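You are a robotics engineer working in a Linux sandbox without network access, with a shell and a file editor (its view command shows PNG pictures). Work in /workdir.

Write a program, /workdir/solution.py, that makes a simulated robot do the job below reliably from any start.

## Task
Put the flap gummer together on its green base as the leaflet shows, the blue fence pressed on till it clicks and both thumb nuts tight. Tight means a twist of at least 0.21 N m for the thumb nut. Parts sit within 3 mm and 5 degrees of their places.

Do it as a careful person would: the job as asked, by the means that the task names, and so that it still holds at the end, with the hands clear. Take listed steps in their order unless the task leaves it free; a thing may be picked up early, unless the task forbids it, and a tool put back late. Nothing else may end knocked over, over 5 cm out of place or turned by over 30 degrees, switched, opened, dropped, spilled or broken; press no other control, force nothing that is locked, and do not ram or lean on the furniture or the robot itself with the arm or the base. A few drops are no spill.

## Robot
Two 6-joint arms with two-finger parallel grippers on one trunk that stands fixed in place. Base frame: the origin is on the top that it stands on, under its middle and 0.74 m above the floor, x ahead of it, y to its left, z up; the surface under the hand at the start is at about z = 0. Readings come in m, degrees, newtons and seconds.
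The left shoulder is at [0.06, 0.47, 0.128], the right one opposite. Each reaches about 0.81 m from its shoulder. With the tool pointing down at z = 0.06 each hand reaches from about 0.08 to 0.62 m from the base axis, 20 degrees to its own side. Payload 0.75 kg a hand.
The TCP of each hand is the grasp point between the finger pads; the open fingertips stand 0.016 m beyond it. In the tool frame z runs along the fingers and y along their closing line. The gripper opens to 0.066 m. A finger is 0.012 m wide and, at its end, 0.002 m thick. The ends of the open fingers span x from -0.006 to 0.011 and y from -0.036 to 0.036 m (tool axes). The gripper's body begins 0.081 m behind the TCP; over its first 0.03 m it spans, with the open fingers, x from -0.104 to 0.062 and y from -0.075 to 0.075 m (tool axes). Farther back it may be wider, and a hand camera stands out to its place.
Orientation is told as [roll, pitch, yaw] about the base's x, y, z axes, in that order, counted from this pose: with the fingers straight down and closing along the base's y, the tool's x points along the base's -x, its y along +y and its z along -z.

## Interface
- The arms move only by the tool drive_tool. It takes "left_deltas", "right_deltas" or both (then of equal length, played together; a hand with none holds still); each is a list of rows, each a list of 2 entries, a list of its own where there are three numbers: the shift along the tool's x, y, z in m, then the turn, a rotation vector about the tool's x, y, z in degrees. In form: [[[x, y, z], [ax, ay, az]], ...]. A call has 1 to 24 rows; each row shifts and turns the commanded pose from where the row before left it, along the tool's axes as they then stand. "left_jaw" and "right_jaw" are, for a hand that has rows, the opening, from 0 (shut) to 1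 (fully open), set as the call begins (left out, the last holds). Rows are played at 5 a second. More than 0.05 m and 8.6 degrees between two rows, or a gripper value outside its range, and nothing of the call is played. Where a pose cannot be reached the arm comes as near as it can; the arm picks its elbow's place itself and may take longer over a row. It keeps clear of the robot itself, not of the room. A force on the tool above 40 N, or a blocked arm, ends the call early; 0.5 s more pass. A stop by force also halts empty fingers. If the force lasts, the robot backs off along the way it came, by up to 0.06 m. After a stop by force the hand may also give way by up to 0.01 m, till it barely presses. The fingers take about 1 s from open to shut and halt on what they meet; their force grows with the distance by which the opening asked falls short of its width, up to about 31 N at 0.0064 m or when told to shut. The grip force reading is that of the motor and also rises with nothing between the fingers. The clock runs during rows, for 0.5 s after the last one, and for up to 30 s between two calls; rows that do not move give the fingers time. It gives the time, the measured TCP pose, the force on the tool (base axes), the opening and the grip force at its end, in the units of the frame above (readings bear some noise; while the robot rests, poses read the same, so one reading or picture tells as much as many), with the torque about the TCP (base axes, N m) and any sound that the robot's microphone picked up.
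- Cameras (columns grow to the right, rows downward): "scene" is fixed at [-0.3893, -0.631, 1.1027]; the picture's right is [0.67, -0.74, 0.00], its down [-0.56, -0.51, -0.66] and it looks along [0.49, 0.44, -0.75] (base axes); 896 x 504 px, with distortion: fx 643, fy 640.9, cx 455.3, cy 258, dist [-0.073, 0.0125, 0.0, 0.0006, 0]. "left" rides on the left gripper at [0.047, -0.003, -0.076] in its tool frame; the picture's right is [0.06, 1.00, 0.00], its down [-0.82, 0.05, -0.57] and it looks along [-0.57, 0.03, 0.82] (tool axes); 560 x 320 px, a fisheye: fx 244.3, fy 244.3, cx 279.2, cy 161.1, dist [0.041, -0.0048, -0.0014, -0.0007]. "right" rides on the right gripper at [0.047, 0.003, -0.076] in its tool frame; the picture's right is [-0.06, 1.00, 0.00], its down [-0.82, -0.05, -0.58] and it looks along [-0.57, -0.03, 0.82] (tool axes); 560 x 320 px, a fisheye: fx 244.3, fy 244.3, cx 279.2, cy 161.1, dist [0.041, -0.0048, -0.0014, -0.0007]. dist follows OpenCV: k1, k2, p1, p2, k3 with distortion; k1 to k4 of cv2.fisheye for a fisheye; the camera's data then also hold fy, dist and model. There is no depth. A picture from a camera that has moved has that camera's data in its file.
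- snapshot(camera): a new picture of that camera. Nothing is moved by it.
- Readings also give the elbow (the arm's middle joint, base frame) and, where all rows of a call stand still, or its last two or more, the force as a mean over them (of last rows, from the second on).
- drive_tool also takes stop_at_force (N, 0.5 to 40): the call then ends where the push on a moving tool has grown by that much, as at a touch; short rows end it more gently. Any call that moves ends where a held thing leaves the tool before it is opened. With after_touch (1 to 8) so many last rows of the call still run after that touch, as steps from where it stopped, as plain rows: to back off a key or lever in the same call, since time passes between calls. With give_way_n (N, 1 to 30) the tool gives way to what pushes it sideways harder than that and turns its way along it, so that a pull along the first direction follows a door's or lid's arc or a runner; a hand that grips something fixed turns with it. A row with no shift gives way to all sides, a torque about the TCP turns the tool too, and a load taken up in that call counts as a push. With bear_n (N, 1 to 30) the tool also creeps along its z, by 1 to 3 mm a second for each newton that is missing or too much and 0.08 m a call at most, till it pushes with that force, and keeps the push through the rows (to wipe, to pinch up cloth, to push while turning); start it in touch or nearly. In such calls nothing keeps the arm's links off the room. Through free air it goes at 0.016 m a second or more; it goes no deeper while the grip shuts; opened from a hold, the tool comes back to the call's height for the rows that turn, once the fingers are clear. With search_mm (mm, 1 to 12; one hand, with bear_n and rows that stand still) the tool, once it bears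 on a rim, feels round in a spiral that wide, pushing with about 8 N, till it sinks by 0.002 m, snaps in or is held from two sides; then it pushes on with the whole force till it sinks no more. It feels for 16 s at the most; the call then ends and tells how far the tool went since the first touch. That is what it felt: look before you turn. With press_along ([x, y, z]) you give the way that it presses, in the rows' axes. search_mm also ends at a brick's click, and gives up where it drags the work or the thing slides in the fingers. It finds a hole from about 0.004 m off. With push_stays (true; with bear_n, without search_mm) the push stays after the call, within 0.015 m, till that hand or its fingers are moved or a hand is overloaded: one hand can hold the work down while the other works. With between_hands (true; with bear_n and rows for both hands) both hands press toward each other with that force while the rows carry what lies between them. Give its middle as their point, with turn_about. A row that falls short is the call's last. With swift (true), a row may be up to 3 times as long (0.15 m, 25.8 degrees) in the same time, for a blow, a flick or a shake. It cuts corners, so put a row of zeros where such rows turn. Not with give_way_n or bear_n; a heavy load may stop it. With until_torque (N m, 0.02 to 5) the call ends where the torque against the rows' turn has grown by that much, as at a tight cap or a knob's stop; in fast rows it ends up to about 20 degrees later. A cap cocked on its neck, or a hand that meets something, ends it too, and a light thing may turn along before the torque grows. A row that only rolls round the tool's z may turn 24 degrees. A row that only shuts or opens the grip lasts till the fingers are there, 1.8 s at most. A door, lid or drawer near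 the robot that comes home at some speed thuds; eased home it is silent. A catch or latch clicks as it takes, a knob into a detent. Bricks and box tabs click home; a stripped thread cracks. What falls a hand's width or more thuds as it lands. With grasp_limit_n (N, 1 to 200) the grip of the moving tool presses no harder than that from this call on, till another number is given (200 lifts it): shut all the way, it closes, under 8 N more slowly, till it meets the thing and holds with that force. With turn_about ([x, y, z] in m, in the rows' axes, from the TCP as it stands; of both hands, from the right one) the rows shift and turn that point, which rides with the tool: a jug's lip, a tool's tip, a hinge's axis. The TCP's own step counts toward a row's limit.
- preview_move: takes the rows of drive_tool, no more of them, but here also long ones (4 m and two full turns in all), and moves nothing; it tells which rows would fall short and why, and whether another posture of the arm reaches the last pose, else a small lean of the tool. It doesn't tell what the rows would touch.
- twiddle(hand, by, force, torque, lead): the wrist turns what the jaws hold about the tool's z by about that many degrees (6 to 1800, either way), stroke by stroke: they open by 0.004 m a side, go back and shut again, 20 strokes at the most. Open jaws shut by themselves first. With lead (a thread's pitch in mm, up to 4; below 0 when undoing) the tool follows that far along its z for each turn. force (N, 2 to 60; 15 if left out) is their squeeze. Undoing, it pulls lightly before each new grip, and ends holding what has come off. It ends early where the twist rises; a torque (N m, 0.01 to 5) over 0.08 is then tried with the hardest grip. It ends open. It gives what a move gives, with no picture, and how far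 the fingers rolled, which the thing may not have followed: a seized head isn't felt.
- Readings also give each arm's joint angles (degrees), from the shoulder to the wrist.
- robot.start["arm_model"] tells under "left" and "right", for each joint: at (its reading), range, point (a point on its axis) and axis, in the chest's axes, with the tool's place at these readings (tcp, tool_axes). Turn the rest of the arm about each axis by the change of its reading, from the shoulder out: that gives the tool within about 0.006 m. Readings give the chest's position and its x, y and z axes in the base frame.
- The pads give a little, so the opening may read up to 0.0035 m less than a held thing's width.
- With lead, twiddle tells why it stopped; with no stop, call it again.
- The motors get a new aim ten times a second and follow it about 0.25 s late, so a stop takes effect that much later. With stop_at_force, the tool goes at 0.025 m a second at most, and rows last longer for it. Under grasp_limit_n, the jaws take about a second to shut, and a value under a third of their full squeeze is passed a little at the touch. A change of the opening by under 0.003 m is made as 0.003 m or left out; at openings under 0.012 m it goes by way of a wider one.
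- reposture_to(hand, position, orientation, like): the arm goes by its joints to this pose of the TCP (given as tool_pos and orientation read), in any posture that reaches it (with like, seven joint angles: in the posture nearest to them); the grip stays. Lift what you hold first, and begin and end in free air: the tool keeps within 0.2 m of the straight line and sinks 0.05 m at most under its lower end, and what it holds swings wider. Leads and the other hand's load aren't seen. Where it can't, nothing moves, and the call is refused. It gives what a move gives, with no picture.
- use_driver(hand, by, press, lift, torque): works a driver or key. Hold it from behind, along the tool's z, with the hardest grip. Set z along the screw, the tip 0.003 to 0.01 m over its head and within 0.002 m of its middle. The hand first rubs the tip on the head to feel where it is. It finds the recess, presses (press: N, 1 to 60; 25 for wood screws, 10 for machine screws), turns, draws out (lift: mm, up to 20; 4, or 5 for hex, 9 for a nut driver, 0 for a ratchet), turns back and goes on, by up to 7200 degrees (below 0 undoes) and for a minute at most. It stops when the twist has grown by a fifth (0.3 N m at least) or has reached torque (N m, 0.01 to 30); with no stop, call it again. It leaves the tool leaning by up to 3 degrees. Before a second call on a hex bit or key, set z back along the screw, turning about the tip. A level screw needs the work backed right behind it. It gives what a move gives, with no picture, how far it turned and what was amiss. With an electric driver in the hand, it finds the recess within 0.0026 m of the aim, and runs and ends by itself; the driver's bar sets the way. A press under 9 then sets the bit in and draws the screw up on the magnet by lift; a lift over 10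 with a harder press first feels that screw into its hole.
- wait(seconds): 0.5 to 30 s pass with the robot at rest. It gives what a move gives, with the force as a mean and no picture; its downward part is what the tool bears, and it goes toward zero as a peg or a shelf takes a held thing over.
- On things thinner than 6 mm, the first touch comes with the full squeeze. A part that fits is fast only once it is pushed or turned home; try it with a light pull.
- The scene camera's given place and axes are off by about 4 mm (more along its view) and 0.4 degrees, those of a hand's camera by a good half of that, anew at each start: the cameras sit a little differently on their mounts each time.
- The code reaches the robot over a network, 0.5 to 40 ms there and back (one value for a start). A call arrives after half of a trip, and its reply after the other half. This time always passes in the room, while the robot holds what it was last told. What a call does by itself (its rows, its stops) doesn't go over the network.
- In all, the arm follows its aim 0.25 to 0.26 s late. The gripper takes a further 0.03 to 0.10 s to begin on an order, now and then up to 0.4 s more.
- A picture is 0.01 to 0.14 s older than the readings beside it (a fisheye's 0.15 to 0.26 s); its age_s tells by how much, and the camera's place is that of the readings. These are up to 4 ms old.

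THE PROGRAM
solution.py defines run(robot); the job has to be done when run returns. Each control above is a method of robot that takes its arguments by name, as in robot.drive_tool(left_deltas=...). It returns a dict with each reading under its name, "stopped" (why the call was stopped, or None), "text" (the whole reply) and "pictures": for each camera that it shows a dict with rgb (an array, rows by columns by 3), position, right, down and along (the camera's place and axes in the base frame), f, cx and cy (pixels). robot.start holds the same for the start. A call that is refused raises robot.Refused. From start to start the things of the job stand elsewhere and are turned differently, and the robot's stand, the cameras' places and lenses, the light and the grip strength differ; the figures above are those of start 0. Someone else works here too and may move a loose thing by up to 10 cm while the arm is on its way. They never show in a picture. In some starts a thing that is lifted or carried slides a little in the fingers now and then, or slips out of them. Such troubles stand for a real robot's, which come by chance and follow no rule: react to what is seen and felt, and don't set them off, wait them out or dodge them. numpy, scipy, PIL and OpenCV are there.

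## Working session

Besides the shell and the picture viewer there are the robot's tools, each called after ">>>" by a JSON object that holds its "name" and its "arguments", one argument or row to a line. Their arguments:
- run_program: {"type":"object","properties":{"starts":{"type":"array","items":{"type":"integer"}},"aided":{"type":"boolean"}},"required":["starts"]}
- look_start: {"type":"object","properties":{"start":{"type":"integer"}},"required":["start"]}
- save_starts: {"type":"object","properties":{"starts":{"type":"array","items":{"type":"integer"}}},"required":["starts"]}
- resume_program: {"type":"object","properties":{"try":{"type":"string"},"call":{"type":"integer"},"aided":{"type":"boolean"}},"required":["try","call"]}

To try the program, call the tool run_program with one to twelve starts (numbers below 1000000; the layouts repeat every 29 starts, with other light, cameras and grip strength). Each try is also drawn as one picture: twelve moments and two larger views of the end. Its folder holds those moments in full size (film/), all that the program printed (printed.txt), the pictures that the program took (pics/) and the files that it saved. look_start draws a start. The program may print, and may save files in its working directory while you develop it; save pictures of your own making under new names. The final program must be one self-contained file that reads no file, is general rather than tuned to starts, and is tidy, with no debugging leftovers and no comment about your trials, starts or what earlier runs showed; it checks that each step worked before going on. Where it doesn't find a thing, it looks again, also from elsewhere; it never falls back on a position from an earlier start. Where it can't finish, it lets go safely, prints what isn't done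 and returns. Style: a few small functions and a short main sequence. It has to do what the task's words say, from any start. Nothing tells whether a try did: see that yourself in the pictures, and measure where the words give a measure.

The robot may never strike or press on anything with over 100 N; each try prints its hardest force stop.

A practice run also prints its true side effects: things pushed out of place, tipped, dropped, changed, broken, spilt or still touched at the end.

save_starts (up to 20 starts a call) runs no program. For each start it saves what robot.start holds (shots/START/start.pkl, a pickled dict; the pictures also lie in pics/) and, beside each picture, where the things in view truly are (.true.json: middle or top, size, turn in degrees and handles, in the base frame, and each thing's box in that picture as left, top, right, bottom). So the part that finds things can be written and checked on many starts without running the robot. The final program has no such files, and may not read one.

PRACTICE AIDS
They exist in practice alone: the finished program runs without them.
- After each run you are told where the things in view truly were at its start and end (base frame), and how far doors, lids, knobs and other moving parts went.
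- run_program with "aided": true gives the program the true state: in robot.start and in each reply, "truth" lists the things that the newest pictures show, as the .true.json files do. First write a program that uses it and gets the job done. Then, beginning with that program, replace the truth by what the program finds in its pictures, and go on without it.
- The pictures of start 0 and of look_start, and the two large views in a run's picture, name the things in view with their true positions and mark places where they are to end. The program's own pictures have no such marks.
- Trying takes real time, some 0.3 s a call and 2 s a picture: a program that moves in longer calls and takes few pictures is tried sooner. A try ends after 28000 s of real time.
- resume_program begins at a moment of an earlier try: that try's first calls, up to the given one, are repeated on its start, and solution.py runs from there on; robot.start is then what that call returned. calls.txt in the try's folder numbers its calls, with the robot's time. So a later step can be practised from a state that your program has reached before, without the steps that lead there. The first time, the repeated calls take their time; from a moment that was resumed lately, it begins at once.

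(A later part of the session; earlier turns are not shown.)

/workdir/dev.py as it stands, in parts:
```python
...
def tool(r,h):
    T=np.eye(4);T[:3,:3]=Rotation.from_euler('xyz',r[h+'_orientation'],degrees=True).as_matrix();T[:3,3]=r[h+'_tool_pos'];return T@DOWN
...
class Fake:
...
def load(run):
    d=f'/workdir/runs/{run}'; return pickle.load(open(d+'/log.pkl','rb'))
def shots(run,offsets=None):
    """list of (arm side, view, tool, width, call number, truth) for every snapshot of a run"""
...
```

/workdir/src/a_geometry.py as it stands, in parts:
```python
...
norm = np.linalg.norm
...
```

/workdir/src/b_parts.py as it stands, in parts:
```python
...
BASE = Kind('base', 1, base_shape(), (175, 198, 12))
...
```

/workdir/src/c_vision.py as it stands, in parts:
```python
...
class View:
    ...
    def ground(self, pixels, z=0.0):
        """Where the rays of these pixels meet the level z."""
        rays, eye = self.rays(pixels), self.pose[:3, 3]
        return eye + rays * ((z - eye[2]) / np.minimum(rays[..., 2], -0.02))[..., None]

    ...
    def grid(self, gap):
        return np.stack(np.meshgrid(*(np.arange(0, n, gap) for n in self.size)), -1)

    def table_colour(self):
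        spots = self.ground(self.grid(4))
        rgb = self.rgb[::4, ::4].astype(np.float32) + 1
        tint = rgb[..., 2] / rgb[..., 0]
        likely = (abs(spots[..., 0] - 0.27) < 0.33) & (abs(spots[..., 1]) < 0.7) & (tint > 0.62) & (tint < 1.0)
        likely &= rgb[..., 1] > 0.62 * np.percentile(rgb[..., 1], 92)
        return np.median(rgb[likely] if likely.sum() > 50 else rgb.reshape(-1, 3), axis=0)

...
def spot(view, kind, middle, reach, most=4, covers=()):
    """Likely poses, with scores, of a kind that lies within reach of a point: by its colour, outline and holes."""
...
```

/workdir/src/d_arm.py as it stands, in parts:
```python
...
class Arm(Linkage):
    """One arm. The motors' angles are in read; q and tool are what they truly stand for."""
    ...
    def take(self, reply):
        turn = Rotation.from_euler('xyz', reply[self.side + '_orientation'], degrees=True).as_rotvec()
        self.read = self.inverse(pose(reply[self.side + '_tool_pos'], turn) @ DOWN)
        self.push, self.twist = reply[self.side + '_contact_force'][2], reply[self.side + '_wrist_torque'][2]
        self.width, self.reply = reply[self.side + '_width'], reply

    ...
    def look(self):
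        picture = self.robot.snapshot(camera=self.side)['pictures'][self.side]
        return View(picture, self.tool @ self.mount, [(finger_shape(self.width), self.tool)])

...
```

```bash
cd /workdir && cat runs/038_start83/printed.txt | cut -c1-300; python - <<'E'
import pickle
F=pickle.load(open('runs/038_start83/fits.pkl','rb'))
for f in F: print(f['n'],f['who'],round(f['share'],2),f['count'],f['pose'][:3,3].round(3))
E
cat runs/038_start83/calls.txt | cut -c1-150 | tail -60
```

```text
the right hand does not see the green base; not done: fill paste pan, fill bearing block, fill bearing block, fill gumming roller, fill feed board, fill delivery board, fill paper fence, fill bearing block, fill bearing block, fill rubber roller, fill bearing cap, fill bearing cap, fill tie bar, fil
                                                                                                                                                                                                                                                                                                            
0 ['__init__', '__init__'] 0.84 291 [ 0.001 -0.001 -0.004]
0 ['__init__', '__init__'] 0.77 298 [-0.003 -0.002  0.004]
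5 ['fit_base', 'find_base'] 0.17 151 [0.287 0.035 0.004]
5 ['fit_base', 'find_base'] 0.87 591 [0.313 0.036 0.006]
5 ['find_base', 'run'] 0.88 594 [0.313 0.036 0.006]
8 ['fit_base', 'find_base'] 0.12 123 [ 0.285  0.04  -0.004]
8 ['fit_base', 'find_base'] 0.86 613 [0.307 0.053 0.001]
8 ['find_base', 'run'] 0.86 614 [0.307 0.053 0.001]
11 ['fit_base', 'find_base'] 0.16 138 [0.303 0.074 0.   ]
11 ['fit_base', 'find_base'] 0.81 509 [ 0.308  0.052 -0.001]
11 ['find_base', 'run'] 0.81 510 [ 0.308  0.052 -0.001]
15 ['fit_base', 'find_base'] 0.14 142 [ 0.286  0.074 -0.001]
15 ['fit_base', 'find_base'] 0.88 580 [0.311 0.05  0.   ]
15 ['find_base', 'run'] 0.89 592 [0.311 0.05  0.   ]
26 ['fit_base', 'find_base'] 0.08 27 [ 0.431 -0.159  0.001]
26 ['fit_base', 'find_base'] 0.13 53 [ 0.425 -0.185 -0.006]
26 ['fit_base', 'find_base'] 0.12 49 [ 0.414 -0.186 -0.005]
26 ['find_base', 'run'] 0.13 49 [ 0.425 -0.186 -0.006]
29 ['fit_base', 'find_base'] 0.21 49 [ 0.433 -0.058  0.002]
29 ['fit_base', 'find_base'] 0.21 52 [ 0.438 -0.07   0.001]
29 ['fit_base', 'find_base'] 0.16 35 [ 0.452 -0.073  0.005]
29 ['find_base', 'run'] 0.2 52 [ 0.438 -0.07   0.001]
47 ['fit_base', 'find_base'] 0.11 26 [ 0.557 -0.092 -0.004]
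47 ['fit_base', 'find_base'] 0.16 43 [ 0.562 -0.103 -0.008]
47 ['fit_base', 'find_base'] 0.18 36 [ 0.574 -0.102  0.004]
47 ['find_base', 'run'] 0.18 39 [ 0.575 -0.103  0.003]
53 ['fit_base', 'find_base'] 0.58 287 [0.325 0.055 0.004]
53 ['fit_base', 'find_base'] 0.9 456 [0.326 0.054 0.005]
53 ['find_base', 'run'] 0.9 449 [0.326 0.054 0.005]
1 1.2 s reposture_to
2 3.5 s drive_tool
3 4.3 s reposture_to
4 7.4 s drive_tool
5 7.4 s snapshot
6 8.5 s reposture_to
7 10.8 s drive_tool
8 10.8 s snapshot
9 11.9 s reposture_to
10 14.6 s drive_tool
11 14.6 s snapshot
12 15.7 s reposture_to
13 21.0 s drive_tool
14 23.1 s drive_tool
15 23.1 s snapshot
16 24.2 s reposture_to
17 28.4 s drive_tool
18 29.1 s reposture_to
19 33.2 s drive_tool
20 33.2 s snapshot
21 34.0 s reposture_to
22 36.7 s drive_tool
23 36.7 s snapshot
24 37.4 s reposture_to
25 41.8 s drive_tool
26 41.8 s snapshot
27 43.0 s reposture_to
28 45.7 s drive_tool
29 45.7 s snapshot
30 46.8 s reposture_to
31 48.9 s drive_tool
32 48.9 s snapshot
33 49.7 s reposture_to
34 54.2 s drive_tool
35 54.2 s snapshot
36 55.0 s reposture_to
37 57.1 s drive_tool
38 57.1 s snapshot
39 57.9 s reposture_to
40 61.8 s drive_tool
41 61.8 s snapshot
42 62.6 s reposture_to
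43 66.3 s drive_tool
44 66.3 s snapshot
45 67.1 s reposture_to
46 71.0 s drive_tool
47 71.0 s snapshot
48 72.1 s reposture_to
49 74.8 s drive_tool
50 74.8 s snapshot
51 75.6 s reposture_to
52 80.9 s drive_tool
53 80.9 s snapshot
54 82.1 s drive_tool
55 83.0 s drive_tool
56 83.8 s reposture_to
57 85.7 s drive_tool
```

```bash
cd /workdir && ls runs/038_start79/pics | grep png | tr '\n' ' '; grep -c snapshot runs/038_start79/calls.txt; cat mont.py dev.py | head -80; ls runs/038_start83/pics | grep png | tr '\n' ' '
```

```text
000_left.png 000_right.png 000_scene.png 003_left.png 007_left.png 011_left.png 014_left.png 021_right.png 025_right.png 028_right.png 032_right.png 036_right.png 041_left.png 045_left.png 048_left.png 052_right.png 055_right.png 059_right.png 065_left.png 070_left.png 073_left.png 077_right.png 080_right.png 086_left.png 090_left.png 096_right.png 101_right.png 104_left.png 109_left.png 26
import sys,cv2,numpy as np
def mont(files,out,cols=2,scale=1.0,rot=False):
    ims=[cv2.imread(f) if isinstance(f,str) else f for f in files]
    if rot: ims=[cv2.rotate(i,cv2.ROTATE_180) for i in ims]
    ims=[cv2.resize(i,None,fx=scale,fy=scale,interpolation=cv2.INTER_CUBIC) for i in ims]
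    for i,f in zip(ims,files):
        if isinstance(f,str): cv2.putText(i,f.split('/')[-1][:-4],(4,14),0,.45,(0,0,255),1)
    H=max(i.shape[0] for i in ims);W=max(i.shape[1] for i in ims)
    ims=[np.pad(i,((0,H-i.shape[0]),(0,W-i.shape[1]),(0,0))) for i in ims]
    while len(ims)%cols: ims.append(np.zeros_like(ims[0]))
    cv2.imwrite(out,np.vstack([np.hstack(ims[i:i+cols]) for i in range(0,len(ims),cols)]))
if __name__=='__main__':
    mont(sys.argv[5:],sys.argv[1],int(sys.argv[2]),float(sys.argv[3]),sys.argv[4]=='r')
"""development helpers"""
import sys,pickle,cv2,numpy as np,glob,json,time
sys.path.insert(0,'/workdir')
from mont import mont
np.set_printoptions(precision=3,suppress=True,linewidth=170)
G={'say':lambda *a:0,'brief':lambda *a:0,'checkpoint':lambda *a:0}
for f in sorted(glob.glob('/workdir/src/[a-y]_*.py')):
    exec(compile(open(f).read(),f,'exec'),G)
globals().update({k:v for k,v in G.items() if not k.startswith('__')})
def draw(v,items,k=3,crop=None,around=(),im=None,rot=True):
    im=cv2.resize((200*v.image[...,::-1].clip(0,1.35)**.7).astype(np.uint8),None,fx=k,fy=k,interpolation=cv2.INTER_CUBIC)
    uv=Edges(v,items,around,gap=2,most=3000).pixels if items else []
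    for p in (np.array(uv)+.5)*k-.5: cv2.circle(im,tuple((p*16).round().astype(int)),12 if k>1.5 else 6,(0,0,255),-1,cv2.LINE_AA,4)
    if crop is not None and len(uv):
        lo=(np.maximum(uv.min(0)-crop,0)*k).astype(int); hi=((uv.max(0)+crop)*k).astype(int); im=im[lo[1]:hi[1],lo[0]:hi[0]]
    return cv2.rotate(im,cv2.ROTATE_180) if rot else im
def tool(r,h):
    T=np.eye(4);T[:3,:3]=Rotation.from_euler('xyz',r[h+'_orientation'],degrees=True).as_matrix();T[:3,3]=r[h+'_tool_pos'];return T@DOWN
def campose(p):
    u,_,v=np.linalg.svd(np.array([p['right'],p['down'],p['along']]).T); T=np.eye(4); T[:3,:3]=u@v; T[:3,3]=p['position']; return T
SV=[0,1,6,12,18,19,20,24,25,13,15,22]
def survey(s): return [l for l in pickle.load(open(f'/workdir/runs/008_start{s}/log.pkl','rb')) if 'pic' in l]
def start(s): return pickle.load(open(f'/workdir/shots/{s%29}/start.pkl','rb'))
class Fake:
    def __init__(s,st): s.start=st
    def snapshot(s,camera): return {'pictures':{camera:s.pic}}
def replay(arm,l):
    arm.take(l['r']); arm.robot.pic=l['pic']; return arm.look()
KN={k.name:k for k in KINDS}
def true_pose(t):
    k=KN[t['name']]; yaw=t['yaw']*DEG+(np.pi/2 if t['size'][0]<t['size'][1] else 0)
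    c=np.array(t['centre']); T=flat(*c,yaw)
    return T@pose(-(k.shape.low+k.shape.high)/2)
def truths(L):
    out={}
    for l in L:
        for t in l['truth'] or []: out[(t['name'],round(t['centre'][0],2),round(t['centre'][1],2))]=t
    return list(out.values())
def calibrated(s):
    base,off=pickle.load(open('/workdir/cal8.pkl','rb'))[s]; rb=Fake(start(s)); arms={h:Arm(rb,h) for h in('left','right')}
    for a,o in zip(arms.values(),off): a.offsets=o[:len(a.offsets)]
    return base,arms
def load(run):
    d=f'/workdir/runs/{run}'; return pickle.load(open(d+'/log.pkl','rb'))
def shots(run,offsets=None):
    """list of (arm side, view, tool, width, call number, truth) for every snapshot of a run"""
    st,log=load(run); rb=Fake(st); arms={h:Arm(rb,h) for h in('left','right')}; out=[]
    if offsets is not None:
        for a,o in zip(arms.values(),offsets): a.offsets=o
    for n,(name,kw,r) in enumerate(log):
        if name=='snapshot' and kw['camera'] in arms:
            a=arms[kw['camera']]; rb.pic=r['pictures'][a.side]; v=a.look(); v.tool,v.side,v.width,v.n,v.truth=a.tool,a.side,a.width,n+1,r.get('truth'); out.append(v)
        elif isinstance(r,dict) and 'left_width' in r:
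            for a in arms.values(): a.take(r)
    return out
def errors(parts,truth,shift=np.zeros(3)):
    out=[]; tr=[t for t in truth if t['name'] in KN]
    for p in parts:
        c=apply(p.pose,(p.shape.low+p.shape.high)/2)
        ts=[t for t in tr if t['name']==p.kind.name]
        if not ts: out.append(f'{p.kind.name}: no truth'); continue
        t=min(ts,key=lambda t:norm(c-t['centre'])); d=(c-t['centre'])/MM
        a=((heading(p.pose)-heading(true_pose(t)))/DEG+90)%180-90
        if norm(d[:2])>10 or abs(d[2])>6 or (abs(a)>4 and p.kind is not NUT): out.append(f'{p.kind.name}: {d.round()} {a:.0f}')
    return out
def wrap(a): return (a+np.pi)%(2*np.pi)-np.pi
000_left.png 000_right.png 000_scene.png 006_left.png 009_left.png 013_left.png 018_left.png 024_right.png 028_right.png 032_right.png 035_right.png 039_right.png 043_right.png 046_right.png 050_right.png 053_right.png 057_right.png 061_right.png 065_right.png 
```

```bash
cd /workdir && python mont.py v/a.png 3 0.9 r runs/038_start83/pics/0{00,24,28,32,35,39,43,46,50,53,57,61}_right.png && python - <<'E'
from dev import *
st,log=load('038_start83')
rb=Fake(st); arms={h:Arm(rb,h) for h in('left','right')}
for n,(name,kw,r) in enumerate(log):
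    if name=='snapshot':
        a=arms[kw['camera']]; rb.pic=r['pictures'][a.side]; v=a.look()
        print(n+1,a.side,v.table_colour(),a.tool[:3,3], [ (round(float(s),2),T[:2,3]) for s,T in spot(v,BASE,np.array([.31,.05,0]),.3,2)])
    elif isinstance(r,dict) and 'left_width' in r:
        for a in arms.values(): a.take(r)
E
```

```text
5 left [172. 168. 148.] [0.284 0.113 0.23 ] [(0.47, array([0.302, 0.009]))]
8 left [158. 155. 135.] [0.16  0.137 0.232] [(0.68, array([0.319, 0.009]))]
11 left [156. 152. 132.] [0.183 0.06  0.234] [(0.6, array([0.319, 0.058]))]
15 left [153. 150. 131.] [0.369 0.179 0.234] [(0.54, array([0.285, 0.042]))]
20 right [137.5 131.  104.5] [ 0.282 -0.113  0.231] []
23 right [141. 134. 107.] [ 0.285 -0.115  0.229] []
26 right [149. 144. 117.] [ 0.183 -0.069  0.233] [(0.31, array([ 0.467, -0.172]))]
29 right [76. 93. 92.] [ 0.182 -0.068  0.229] [(0.31, array([ 0.434, -0.057]))]
32 right [148. 146. 117.] [ 0.309 -0.238  0.23 ] []
35 right [144.5 142.5 114. ] [ 0.161 -0.144  0.231] []
38 right [131. 136. 115.] [ 0.368 -0.183  0.23 ] []
41 right [153. 152. 123.] [ 0.138 -0.221  0.23 ] []
44 right [144. 142. 120.] [ 0.159 -0.144  0.231] []
47 right [132.  128.5 105.5] [ 0.308 -0.239  0.231] [(0.3, array([ 0.549, -0.09 ]))]
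50 right [137. 133. 106.] [ 0.25  -0.293  0.231] []
53 right [ 91. 106. 103.] [ 0.199 -0.249  0.229] [(0.35, array([0.319, 0.058]))]
```

View /workdir/v/a.png

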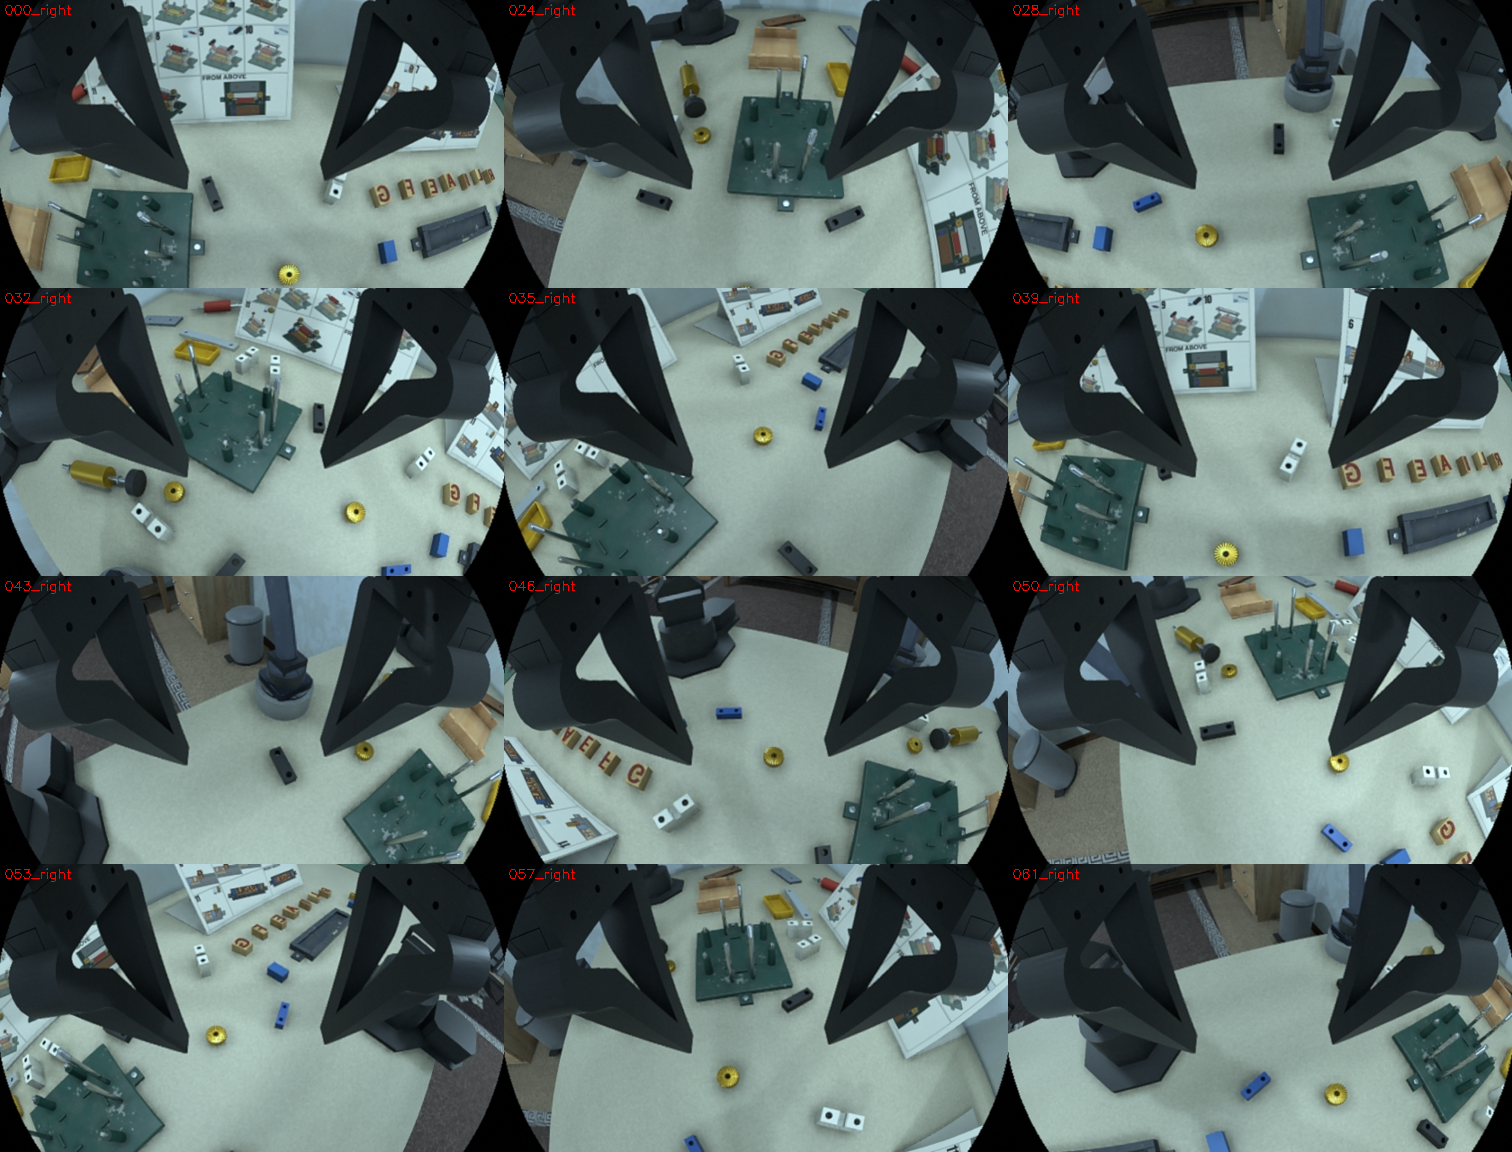

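```bash
cd /workdir && cat > tc.py <<'E'
from dev import *
import os
def mode(v,region):
    spots=v.ground(v.grid(4)); rgb=v.rgb[::4,::4].astype(np.float32)+1
    m=region(spots)&(rgb[...,1]>0.62*np.percentile(rgb[...,1],92))
    p=rgb[m]
    if len(p)<50: return None
    c=np.log(p[:,[0,2]]/p[:,[1]]); s=c[::max(len(c)//300,1)]
    n=(norm(c[None]-s[:,None],axis=-1)<0.03).sum(1); k=norm(c-s[n.argmax()],axis=1)<0.04
    return np.median(p[k],0),k.mean(),len(p)
if __name__=='__main__':
  for d in sorted(glob.glob('runs/03[5678]_*')):
    if not os.path.exists(d+'/log.pkl'): continue
    try: V=shots(d[5:])
    except Exception as e: print(d,e); continue
    for side in('left','right'):
        R=[mode(v,lambda s:(abs(s[...,0]-0.27)<.33)&(abs(s[...,1])<.7)) for v in V if v.side==side]; R=[r for r in R if r]
        if not R: continue
        c=np.array([r[0] for r in R]); t=c[:,[0,2]]/c[:,[1]]
        print(d[5:],side,len(R),'r/g',np.percentile(t[:,0],[0,5,50,95,100]).round(2),'b/g',np.percentile(t[:,1],[0,5,50,95,100]).round(2),'b/r %.2f'%np.median(c[:,2]/c[:,0]),'g',np.percentile(c[:,1],[0,5,50,95,100]).round(0),flush=True)
E
timeout 560 python tc.py
```

```text
035_start45 right 9 r/g [1.01 1.01 1.02 1.02 1.02] b/g [0.9  0.9  0.91 0.91 0.91] b/r 0.89 g [162. 165. 174. 183. 184.]
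036_start47 left 7 r/g [1.06 1.06 1.07 1.08 1.08] b/g [0.86 0.86 0.87 0.87 0.88] b/r 0.81 g [144. 144. 156. 161. 162.]
036_start47 right 5 r/g [1.03 1.03 1.04 1.04 1.04] b/g [0.86 0.86 0.88 0.88 0.88] b/r 0.84 g [126. 131. 154. 165. 168.]
037_start58 left 104 r/g [1.   1.01 1.01 1.02 1.02] b/g [0.89 0.9  0.9  0.91 0.91] b/r 0.89 g [135. 143. 164. 180. 194.]
037_start58 right 90 r/g [1.1  1.1  1.11 1.11 1.12] b/g [0.85 0.86 0.86 0.87 0.87] b/r 0.78 g [125. 139. 154. 169. 177.]
037_start59 left 131 r/g [1.01 1.01 1.02 1.03 1.03] b/g [0.86 0.87 0.88 0.88 0.89] b/r 0.86 g [117. 129. 150. 165. 171.]
037_start59 right 46 r/g [1.04 1.05 1.05 1.06 1.06] b/g [0.85 0.85 0.86 0.86 0.87] b/r 0.81 g [150. 154. 169. 181. 195.]
037_start60 left 155 r/g [1.04 1.05 1.05 1.06 1.06] b/g [0.86 0.87 0.87 0.88 0.88] b/r 0.83 g [132. 141. 166. 182. 192.]
037_start60 right 19 r/g [1.04 1.04 1.04 1.05 1.05] b/g [0.86 0.86 0.87 0.87 0.88] b/r 0.83 g [144. 144. 159. 172. 185.]
037_start62 left 100 r/g [1.   1.01 1.01 1.02 1.02] b/g [0.88 0.89 0.9  0.91 0.91] b/r 0.89 g [112. 115. 138. 153. 163.]
037_start62 right 89 r/g [1.04 1.04 1.04 1.05 1.05] b/g [0.84 0.84 0.85 0.86 0.86] b/r 0.82 g [173. 185. 207. 224. 232.]
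037_start64 left 122 r/g [1.   1.04 1.05 1.05 1.06] b/g [0.83 0.84 0.84 0.85 0.87] b/r 0.80 g [185. 190. 216. 240. 255.]
037_start64 right 68 r/g [1.02 1.02 1.02 1.03 1.03] b/g [0.85 0.85 0.85 0.86 0.86] b/r 0.84 g [153. 160. 179. 195. 207.]
037_start65 left 108 r/g [1.01 1.01 1.02 1.02 1.03] b/g [0.86 0.86 0.87 0.88 0.88] b/r 0.86 g [120. 139. 164. 178. 193.]
037_start65 right 78 r/g [1.05 1.05 1.06 1.06 1.07] b/g [0.86 0.86 0.87 0.87 0.88] b/r 0.82 g [158. 168. 186. 199. 223.]
037_start67 left 116 r/g [1.03 1.04 1.04 1.05 1.06] b/g [0.81 0.82 0.83 0.83 0.84] b/r 0.79 g [127. 132. 151. 167. 176.]
037_start67 right 68 r/g [1.05 1.05 1.05 1.06 1.06] b/g [0.81 0.81 0.82 0.83 0.83] b/r 0.78 g [153. 159. 174. 191. 200.]
037_start69 left 128 r/g [1.01 1.02 1.02 1.03 1.04] b/g [0.9  0.9  0.91 0.91 0.92] b/r 0.89 g [118. 127. 153. 174. 194.]
037_start69 right 72 r/g [1.01 1.02 1.02 1.03 1.03] b/g [0.92 0.92 0.93 0.93 0.93] b/r 0.90 g [148. 152. 170. 185. 188.]
038_start70 left 107 r/g [1.04 1.04 1.05 1.05 1.06] b/g [0.85 0.86 0.87 0.88 0.89] b/r 0.84 g [129. 138. 158. 181. 189.]
038_start70 right 83 r/g [1.03 1.04 1.04 1.05 1.05] b/g [0.86 0.87 0.87 0.88 0.88] b/r 0.84 g [136. 156. 180. 194. 217.]
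038_start71 left 117 r/g [1.06 1.07 1.07 1.08 1.08] b/g [0.88 0.88 0.89 0.89 0.9 ] b/r 0.82 g [130. 138. 158. 177. 184.]
038_start71 right 82 r/g [0.99 1.   1.01 1.01 1.01] b/g [0.91 0.91 0.92 0.92 0.93] b/r 0.91 g [152. 169. 192. 213. 220.]
038_start72 left 121 r/g [1.06 1.06 1.07 1.07 1.07] b/g [0.81 0.82 0.82 0.83 0.83] b/r 0.77 g [133. 149. 172. 191. 215.]
038_start72 right 79 r/g [1.07 1.07 1.07 1.08 1.08] b/g [0.8  0.81 0.81 0.82 0.82] b/r 0.76 g [152. 154. 174. 188. 191.]
038_start77 left 120 r/g [1.03 1.03 1.04 1.05 1.05] b/g [0.8  0.81 0.82 0.82 0.83] b/r 0.78 g [126. 138. 157. 179. 188.]
038_start77 right 77 r/g [1.   1.   1.01 1.01 1.01] b/g [0.83 0.83 0.84 0.85 0.85] b/r 0.84 g [148. 154. 166. 177. 183.]
038_start80 left 159 r/g [1.01 1.02 1.02 1.03 1.03] b/g [0.83 0.85 0.86 0.86 0.87] b/r 0.84 g [125. 140. 162. 177. 186.]
038_start80 right 28 r/g [1.04 1.04 1.05 1.05 1.05] b/g [0.85 0.85 0.86 0.86 0.86] b/r 0.82 g [152. 158. 174. 187. 199.]
038_start82 left 110 r/g [1.   1.01 1.01 1.02 1.02] b/g [0.85 0.85 0.86 0.86 0.87] b/r 0.85 g [138. 149. 174. 191. 201.]
038_start82 right 73 r/g [1.   1.01 1.01 1.02 1.02] b/g [0.87 0.87 0.88 0.88 0.89] b/r 0.87 g [162. 178. 193. 208. 217.]
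038_start83 left 4 r/g [1.01 1.01 1.02 1.02 1.02] b/g [0.87 0.87 0.87 0.87 0.88] b/r 0.85 g [151. 151. 154. 166. 168.]
038_start83 right 12 r/g [0.87 0.87 0.87 0.88 0.88] b/g [0.95 0.95 0.95 0.96 0.96] b/r 1.09 g [161. 161. 172. 182. 189.]
038_start84 left 109 r/g [1.06 1.06 1.07 1.08 1.08] b/g [0.85 0.86 0.87 0.87 0.87] b/r 0.81 g [157. 161. 187. 209. 220.]
038_start84 right 65 r/g [1.07 1.07 1.08 1.08 1.08] b/g [0.82 0.83 0.84 0.84 0.85] b/r 0.78 g [131. 138. 154. 168. 175.]
038_start85 left 139 r/g [1.07 1.07 1.08 1.09 1.1 ] b/g [0.81 0.82 0.83 0.83 0.84] b/r 0.76 g [148. 159. 179. 196. 207.]
038_start85 right 23 r/g [1.04 1.04 1.04 1.05 1.05] b/g [0.84 0.84 0.84 0.85 0.85] b/r 0.81 g [179. 180. 189. 201. 214.]
038_start86 left 109 r/g [0.99 1.   1.01 1.01 1.01] b/g [0.92 0.93 0.93 0.94 0.94] b/r 0.93 g [116. 122. 140. 159. 169.]
038_start86 right 78 r/g [1.05 1.05 1.06 1.06 1.06] b/g [0.91 0.91 0.92 0.92 0.92] b/r 0.87 g [150. 152. 168. 181. 185.]
```

>>> {"name": "save_starts", "arguments": {
  "starts": [1000,1001,1002,1003,1004,1005,1006,1007,1008,1009,1010,1011,1012,1013,1014,1015,1016,1017,1018,1019]
}}

```text
shots/1000: start.pkl, pics/000_scene.true.json, pics/000_right.true.json, pics/000_left.true.json
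shots/1001: start.pkl, pics/000_scene.true.json, pics/000_right.true.json, pics/000_left.true.json
shots/1002: start.pkl, pics/000_scene.true.json, pics/000_right.true.json, pics/000_left.true.json
shots/1003: start.pkl, pics/000_scene.true.json, pics/000_right.true.json, pics/000_left.true.json
shots/1004: start.pkl, pics/000_scene.true.json, pics/000_right.true.json, pics/000_left.true.json
shots/1005: start.pkl, pics/000_scene.true.json, pics/000_right.true.json, pics/000_left.true.json
shots/1006: start.pkl, pics/000_scene.true.json, pics/000_right.true.json, pics/000_left.true.json
shots/1007: start.pkl, pics/000_scene.true.json, pics/000_right.true.json, pics/000_left.true.json
shots/1008: start.pkl, pics/000_scene.true.json, pics/000_right.true.json, pics/000_left.true.json
shots/1009: start.pkl, pics/000_scene.true.json, pics/000_right.true.json, pics/000_left.true.json
shots/1010: start.pkl, pics/000_scene.true.json, pics/000_right.true.json, pics/000_left.true.json
shots/1011: start.pkl, pics/000_scene.true.json, pics/000_right.true.json, pics/000_left.true.json
shots/1012: start.pkl, pics/000_scene.true.json, pics/000_right.true.json, pics/000_left.true.json
shots/1013: start.pkl, pics/000_scene.true.json, pics/000_right.true.json, pics/000_left.true.json
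shots/1014: start.pkl, pics/000_scene.true.json, pics/000_right.true.json, pics/000_left.true.json
shots/1015: start.pkl, pics/000_scene.true.json, pics/000_right.true.json, pics/000_left.true.json
shots/1016: start.pkl, pics/000_scene.true.json, pics/000_right.true.json, pics/000_left.true.json
shots/1017: start.pkl, pics/000_scene.true.json, pics/000_right.true.json, pics/000_left.true.json
shots/1018: start.pkl, pics/000_scene.true.json, pics/000_right.true.json, pics/000_left.true.json
shots/1019: start.pkl, pics/000_scene.true.json, pics/000_right.true.json, pics/000_left.true.json
```

>>> {"name": "save_starts", "arguments": {
  "starts": [1020,1021,1022,1023,1024,1025,1026,1027,1028,1029,1030,1031,1032,1033,1034,1035,1036,1037,1038,1039]
}}

```text
shots/1020: start.pkl, pics/000_scene.true.json, pics/000_right.true.json, pics/000_left.true.json
shots/1021: start.pkl, pics/000_scene.true.json, pics/000_right.true.json, pics/000_left.true.json
shots/1022: start.pkl, pics/000_scene.true.json, pics/000_right.true.json, pics/000_left.true.json
shots/1023: start.pkl, pics/000_scene.true.json, pics/000_right.true.json, pics/000_left.true.json
shots/1024: start.pkl, pics/000_scene.true.json, pics/000_right.true.json, pics/000_left.true.json
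shots/1025: start.pkl, pics/000_scene.true.json, pics/000_right.true.json, pics/000_left.true.json
shots/1026: start.pkl, pics/000_scene.true.json, pics/000_right.true.json, pics/000_left.true.json
shots/1027: start.pkl, pics/000_scene.true.json, pics/000_right.true.json, pics/000_left.true.json
shots/1028: start.pkl, pics/000_scene.true.json, pics/000_right.true.json, pics/000_left.true.json
shots/1029: start.pkl, pics/000_scene.true.json, pics/000_right.true.json, pics/000_left.true.json
shots/1030: start.pkl, pics/000_scene.true.json, pics/000_right.true.json, pics/000_left.true.json
shots/1031: start.pkl, pics/000_scene.true.json, pics/000_right.true.json, pics/000_left.true.json
shots/1032: start.pkl, pics/000_scene.true.json, pics/000_right.true.json, pics/000_left.true.json
shots/1033: start.pkl, pics/000_scene.true.json, pics/000_right.true.json, pics/000_left.true.json
shots/1034: start.pkl, pics/000_scene.true.json, pics/000_right.true.json, pics/000_left.true.json
shots/1035: start.pkl, pics/000_scene.true.json, pics/000_right.true.json, pics/000_left.true.json
shots/1036: start.pkl, pics/000_scene.true.json, pics/000_right.true.json, pics/000_left.true.json
shots/1037: start.pkl, pics/000_scene.true.json, pics/000_right.true.json, pics/000_left.true.json
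shots/1038: start.pkl, pics/000_scene.true.json, pics/000_right.true.json, pics/000_left.true.json
shots/1039: start.pkl, pics/000_scene.true.json, pics/000_right.true.json, pics/000_left.true.json
```

>>> {"name": "save_starts", "arguments": {
  "starts": [1040,1041,1042,1043,1044,1045,1046,1047,1048,1049,1050,1051,1052,1053,1054,1055,1056,1057,1058,1059]
}}

```text
shots/1040: start.pkl, pics/000_scene.true.json, pics/000_right.true.json, pics/000_left.true.json
shots/1041: start.pkl, pics/000_scene.true.json, pics/000_right.true.json, pics/000_left.true.json
shots/1042: start.pkl, pics/000_scene.true.json, pics/000_right.true.json, pics/000_left.true.json
shots/1043: start.pkl, pics/000_scene.true.json, pics/000_right.true.json, pics/000_left.true.json
shots/1044: start.pkl, pics/000_scene.true.json, pics/000_right.true.json, pics/000_left.true.json
shots/1045: start.pkl, pics/000_scene.true.json, pics/000_right.true.json, pics/000_left.true.json
shots/1046: start.pkl, pics/000_scene.true.json, pics/000_right.true.json, pics/000_left.true.json
shots/1047: start.pkl, pics/000_scene.true.json, pics/000_right.true.json, pics/000_left.true.json
shots/1048: start.pkl, pics/000_scene.true.json, pics/000_right.true.json, pics/000_left.true.json
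shots/1049: start.pkl, pics/000_scene.true.json, pics/000_right.true.json, pics/000_left.true.json
shots/1050: start.pkl, pics/000_scene.true.json, pics/000_right.true.json, pics/000_left.true.json
shots/1051: start.pkl, pics/000_scene.true.json, pics/000_right.true.json, pics/000_left.true.json
shots/1052: start.pkl, pics/000_scene.true.json, pics/000_right.true.json, pics/000_left.true.json
shots/1053: start.pkl, pics/000_scene.true.json, pics/000_right.true.json, pics/000_left.true.json
shots/1054: start.pkl, pics/000_scene.true.json, pics/000_right.true.json, pics/000_left.true.json
shots/1055: start.pkl, pics/000_scene.true.json, pics/000_right.true.json, pics/000_left.true.json
shots/1056: start.pkl, pics/000_scene.true.json, pics/000_right.true.json, pics/000_left.true.json
shots/1057: start.pkl, pics/000_scene.true.json, pics/000_right.true.json, pics/000_left.true.json
shots/1058: start.pkl, pics/000_scene.true.json, pics/000_right.true.json, pics/000_left.true.json
shots/1059: start.pkl, pics/000_scene.true.json, pics/000_right.true.json, pics/000_left.true.json
```

>>> {"name": "save_starts", "arguments": {
  "starts": [1060,1061,1062,1063,1064,1065,1066,1067,1068,1069,1070,1071,1072,1073,1074,1075,1076,1077,1078,1079]
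}}

```text
shots/1060: start.pkl, pics/000_scene.true.json, pics/000_right.true.json, pics/000_left.true.json
shots/1061: start.pkl, pics/000_scene.true.json, pics/000_right.true.json, pics/000_left.true.json
shots/1062: start.pkl, pics/000_scene.true.json, pics/000_right.true.json, pics/000_left.true.json
shots/1063: start.pkl, pics/000_scene.true.json, pics/000_right.true.json, pics/000_left.true.json
shots/1064: start.pkl, pics/000_scene.true.json, pics/000_right.true.json, pics/000_left.true.json
shots/1065: start.pkl, pics/000_scene.true.json, pics/000_right.true.json, pics/000_left.true.json
shots/1066: start.pkl, pics/000_scene.true.json, pics/000_right.true.json, pics/000_left.true.json
shots/1067: start.pkl, pics/000_scene.true.json, pics/000_right.true.json, pics/000_left.true.json
shots/1068: start.pkl, pics/000_scene.true.json, pics/000_right.true.json, pics/000_left.true.json
shots/1069: start.pkl, pics/000_scene.true.json, pics/000_right.true.json, pics/000_left.true.json
shots/1070: start.pkl, pics/000_scene.true.json, pics/000_right.true.json, pics/000_left.true.json
shots/1071: start.pkl, pics/000_scene.true.json, pics/000_right.true.json, pics/000_left.true.json
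shots/1072: start.pkl, pics/000_scene.true.json, pics/000_right.true.json, pics/000_left.true.json
shots/1073: start.pkl, pics/000_scene.true.json, pics/000_right.true.json, pics/000_left.true.json
shots/1074: start.pkl, pics/000_scene.true.json, pics/000_right.true.json, pics/000_left.true.json
shots/1075: start.pkl, pics/000_scene.true.json, pics/000_right.true.json, pics/000_left.true.json
shots/1076: start.pkl, pics/000_scene.true.json, pics/000_right.true.json, pics/000_left.true.json
shots/1077: start.pkl, pics/000_scene.true.json, pics/000_right.true.json, pics/000_left.true.json
shots/1078: start.pkl, pics/000_scene.true.json, pics/000_right.true.json, pics/000_left.true.json
shots/1079: start.pkl, pics/000_scene.true.json, pics/000_right.true.json, pics/000_left.true.json
```

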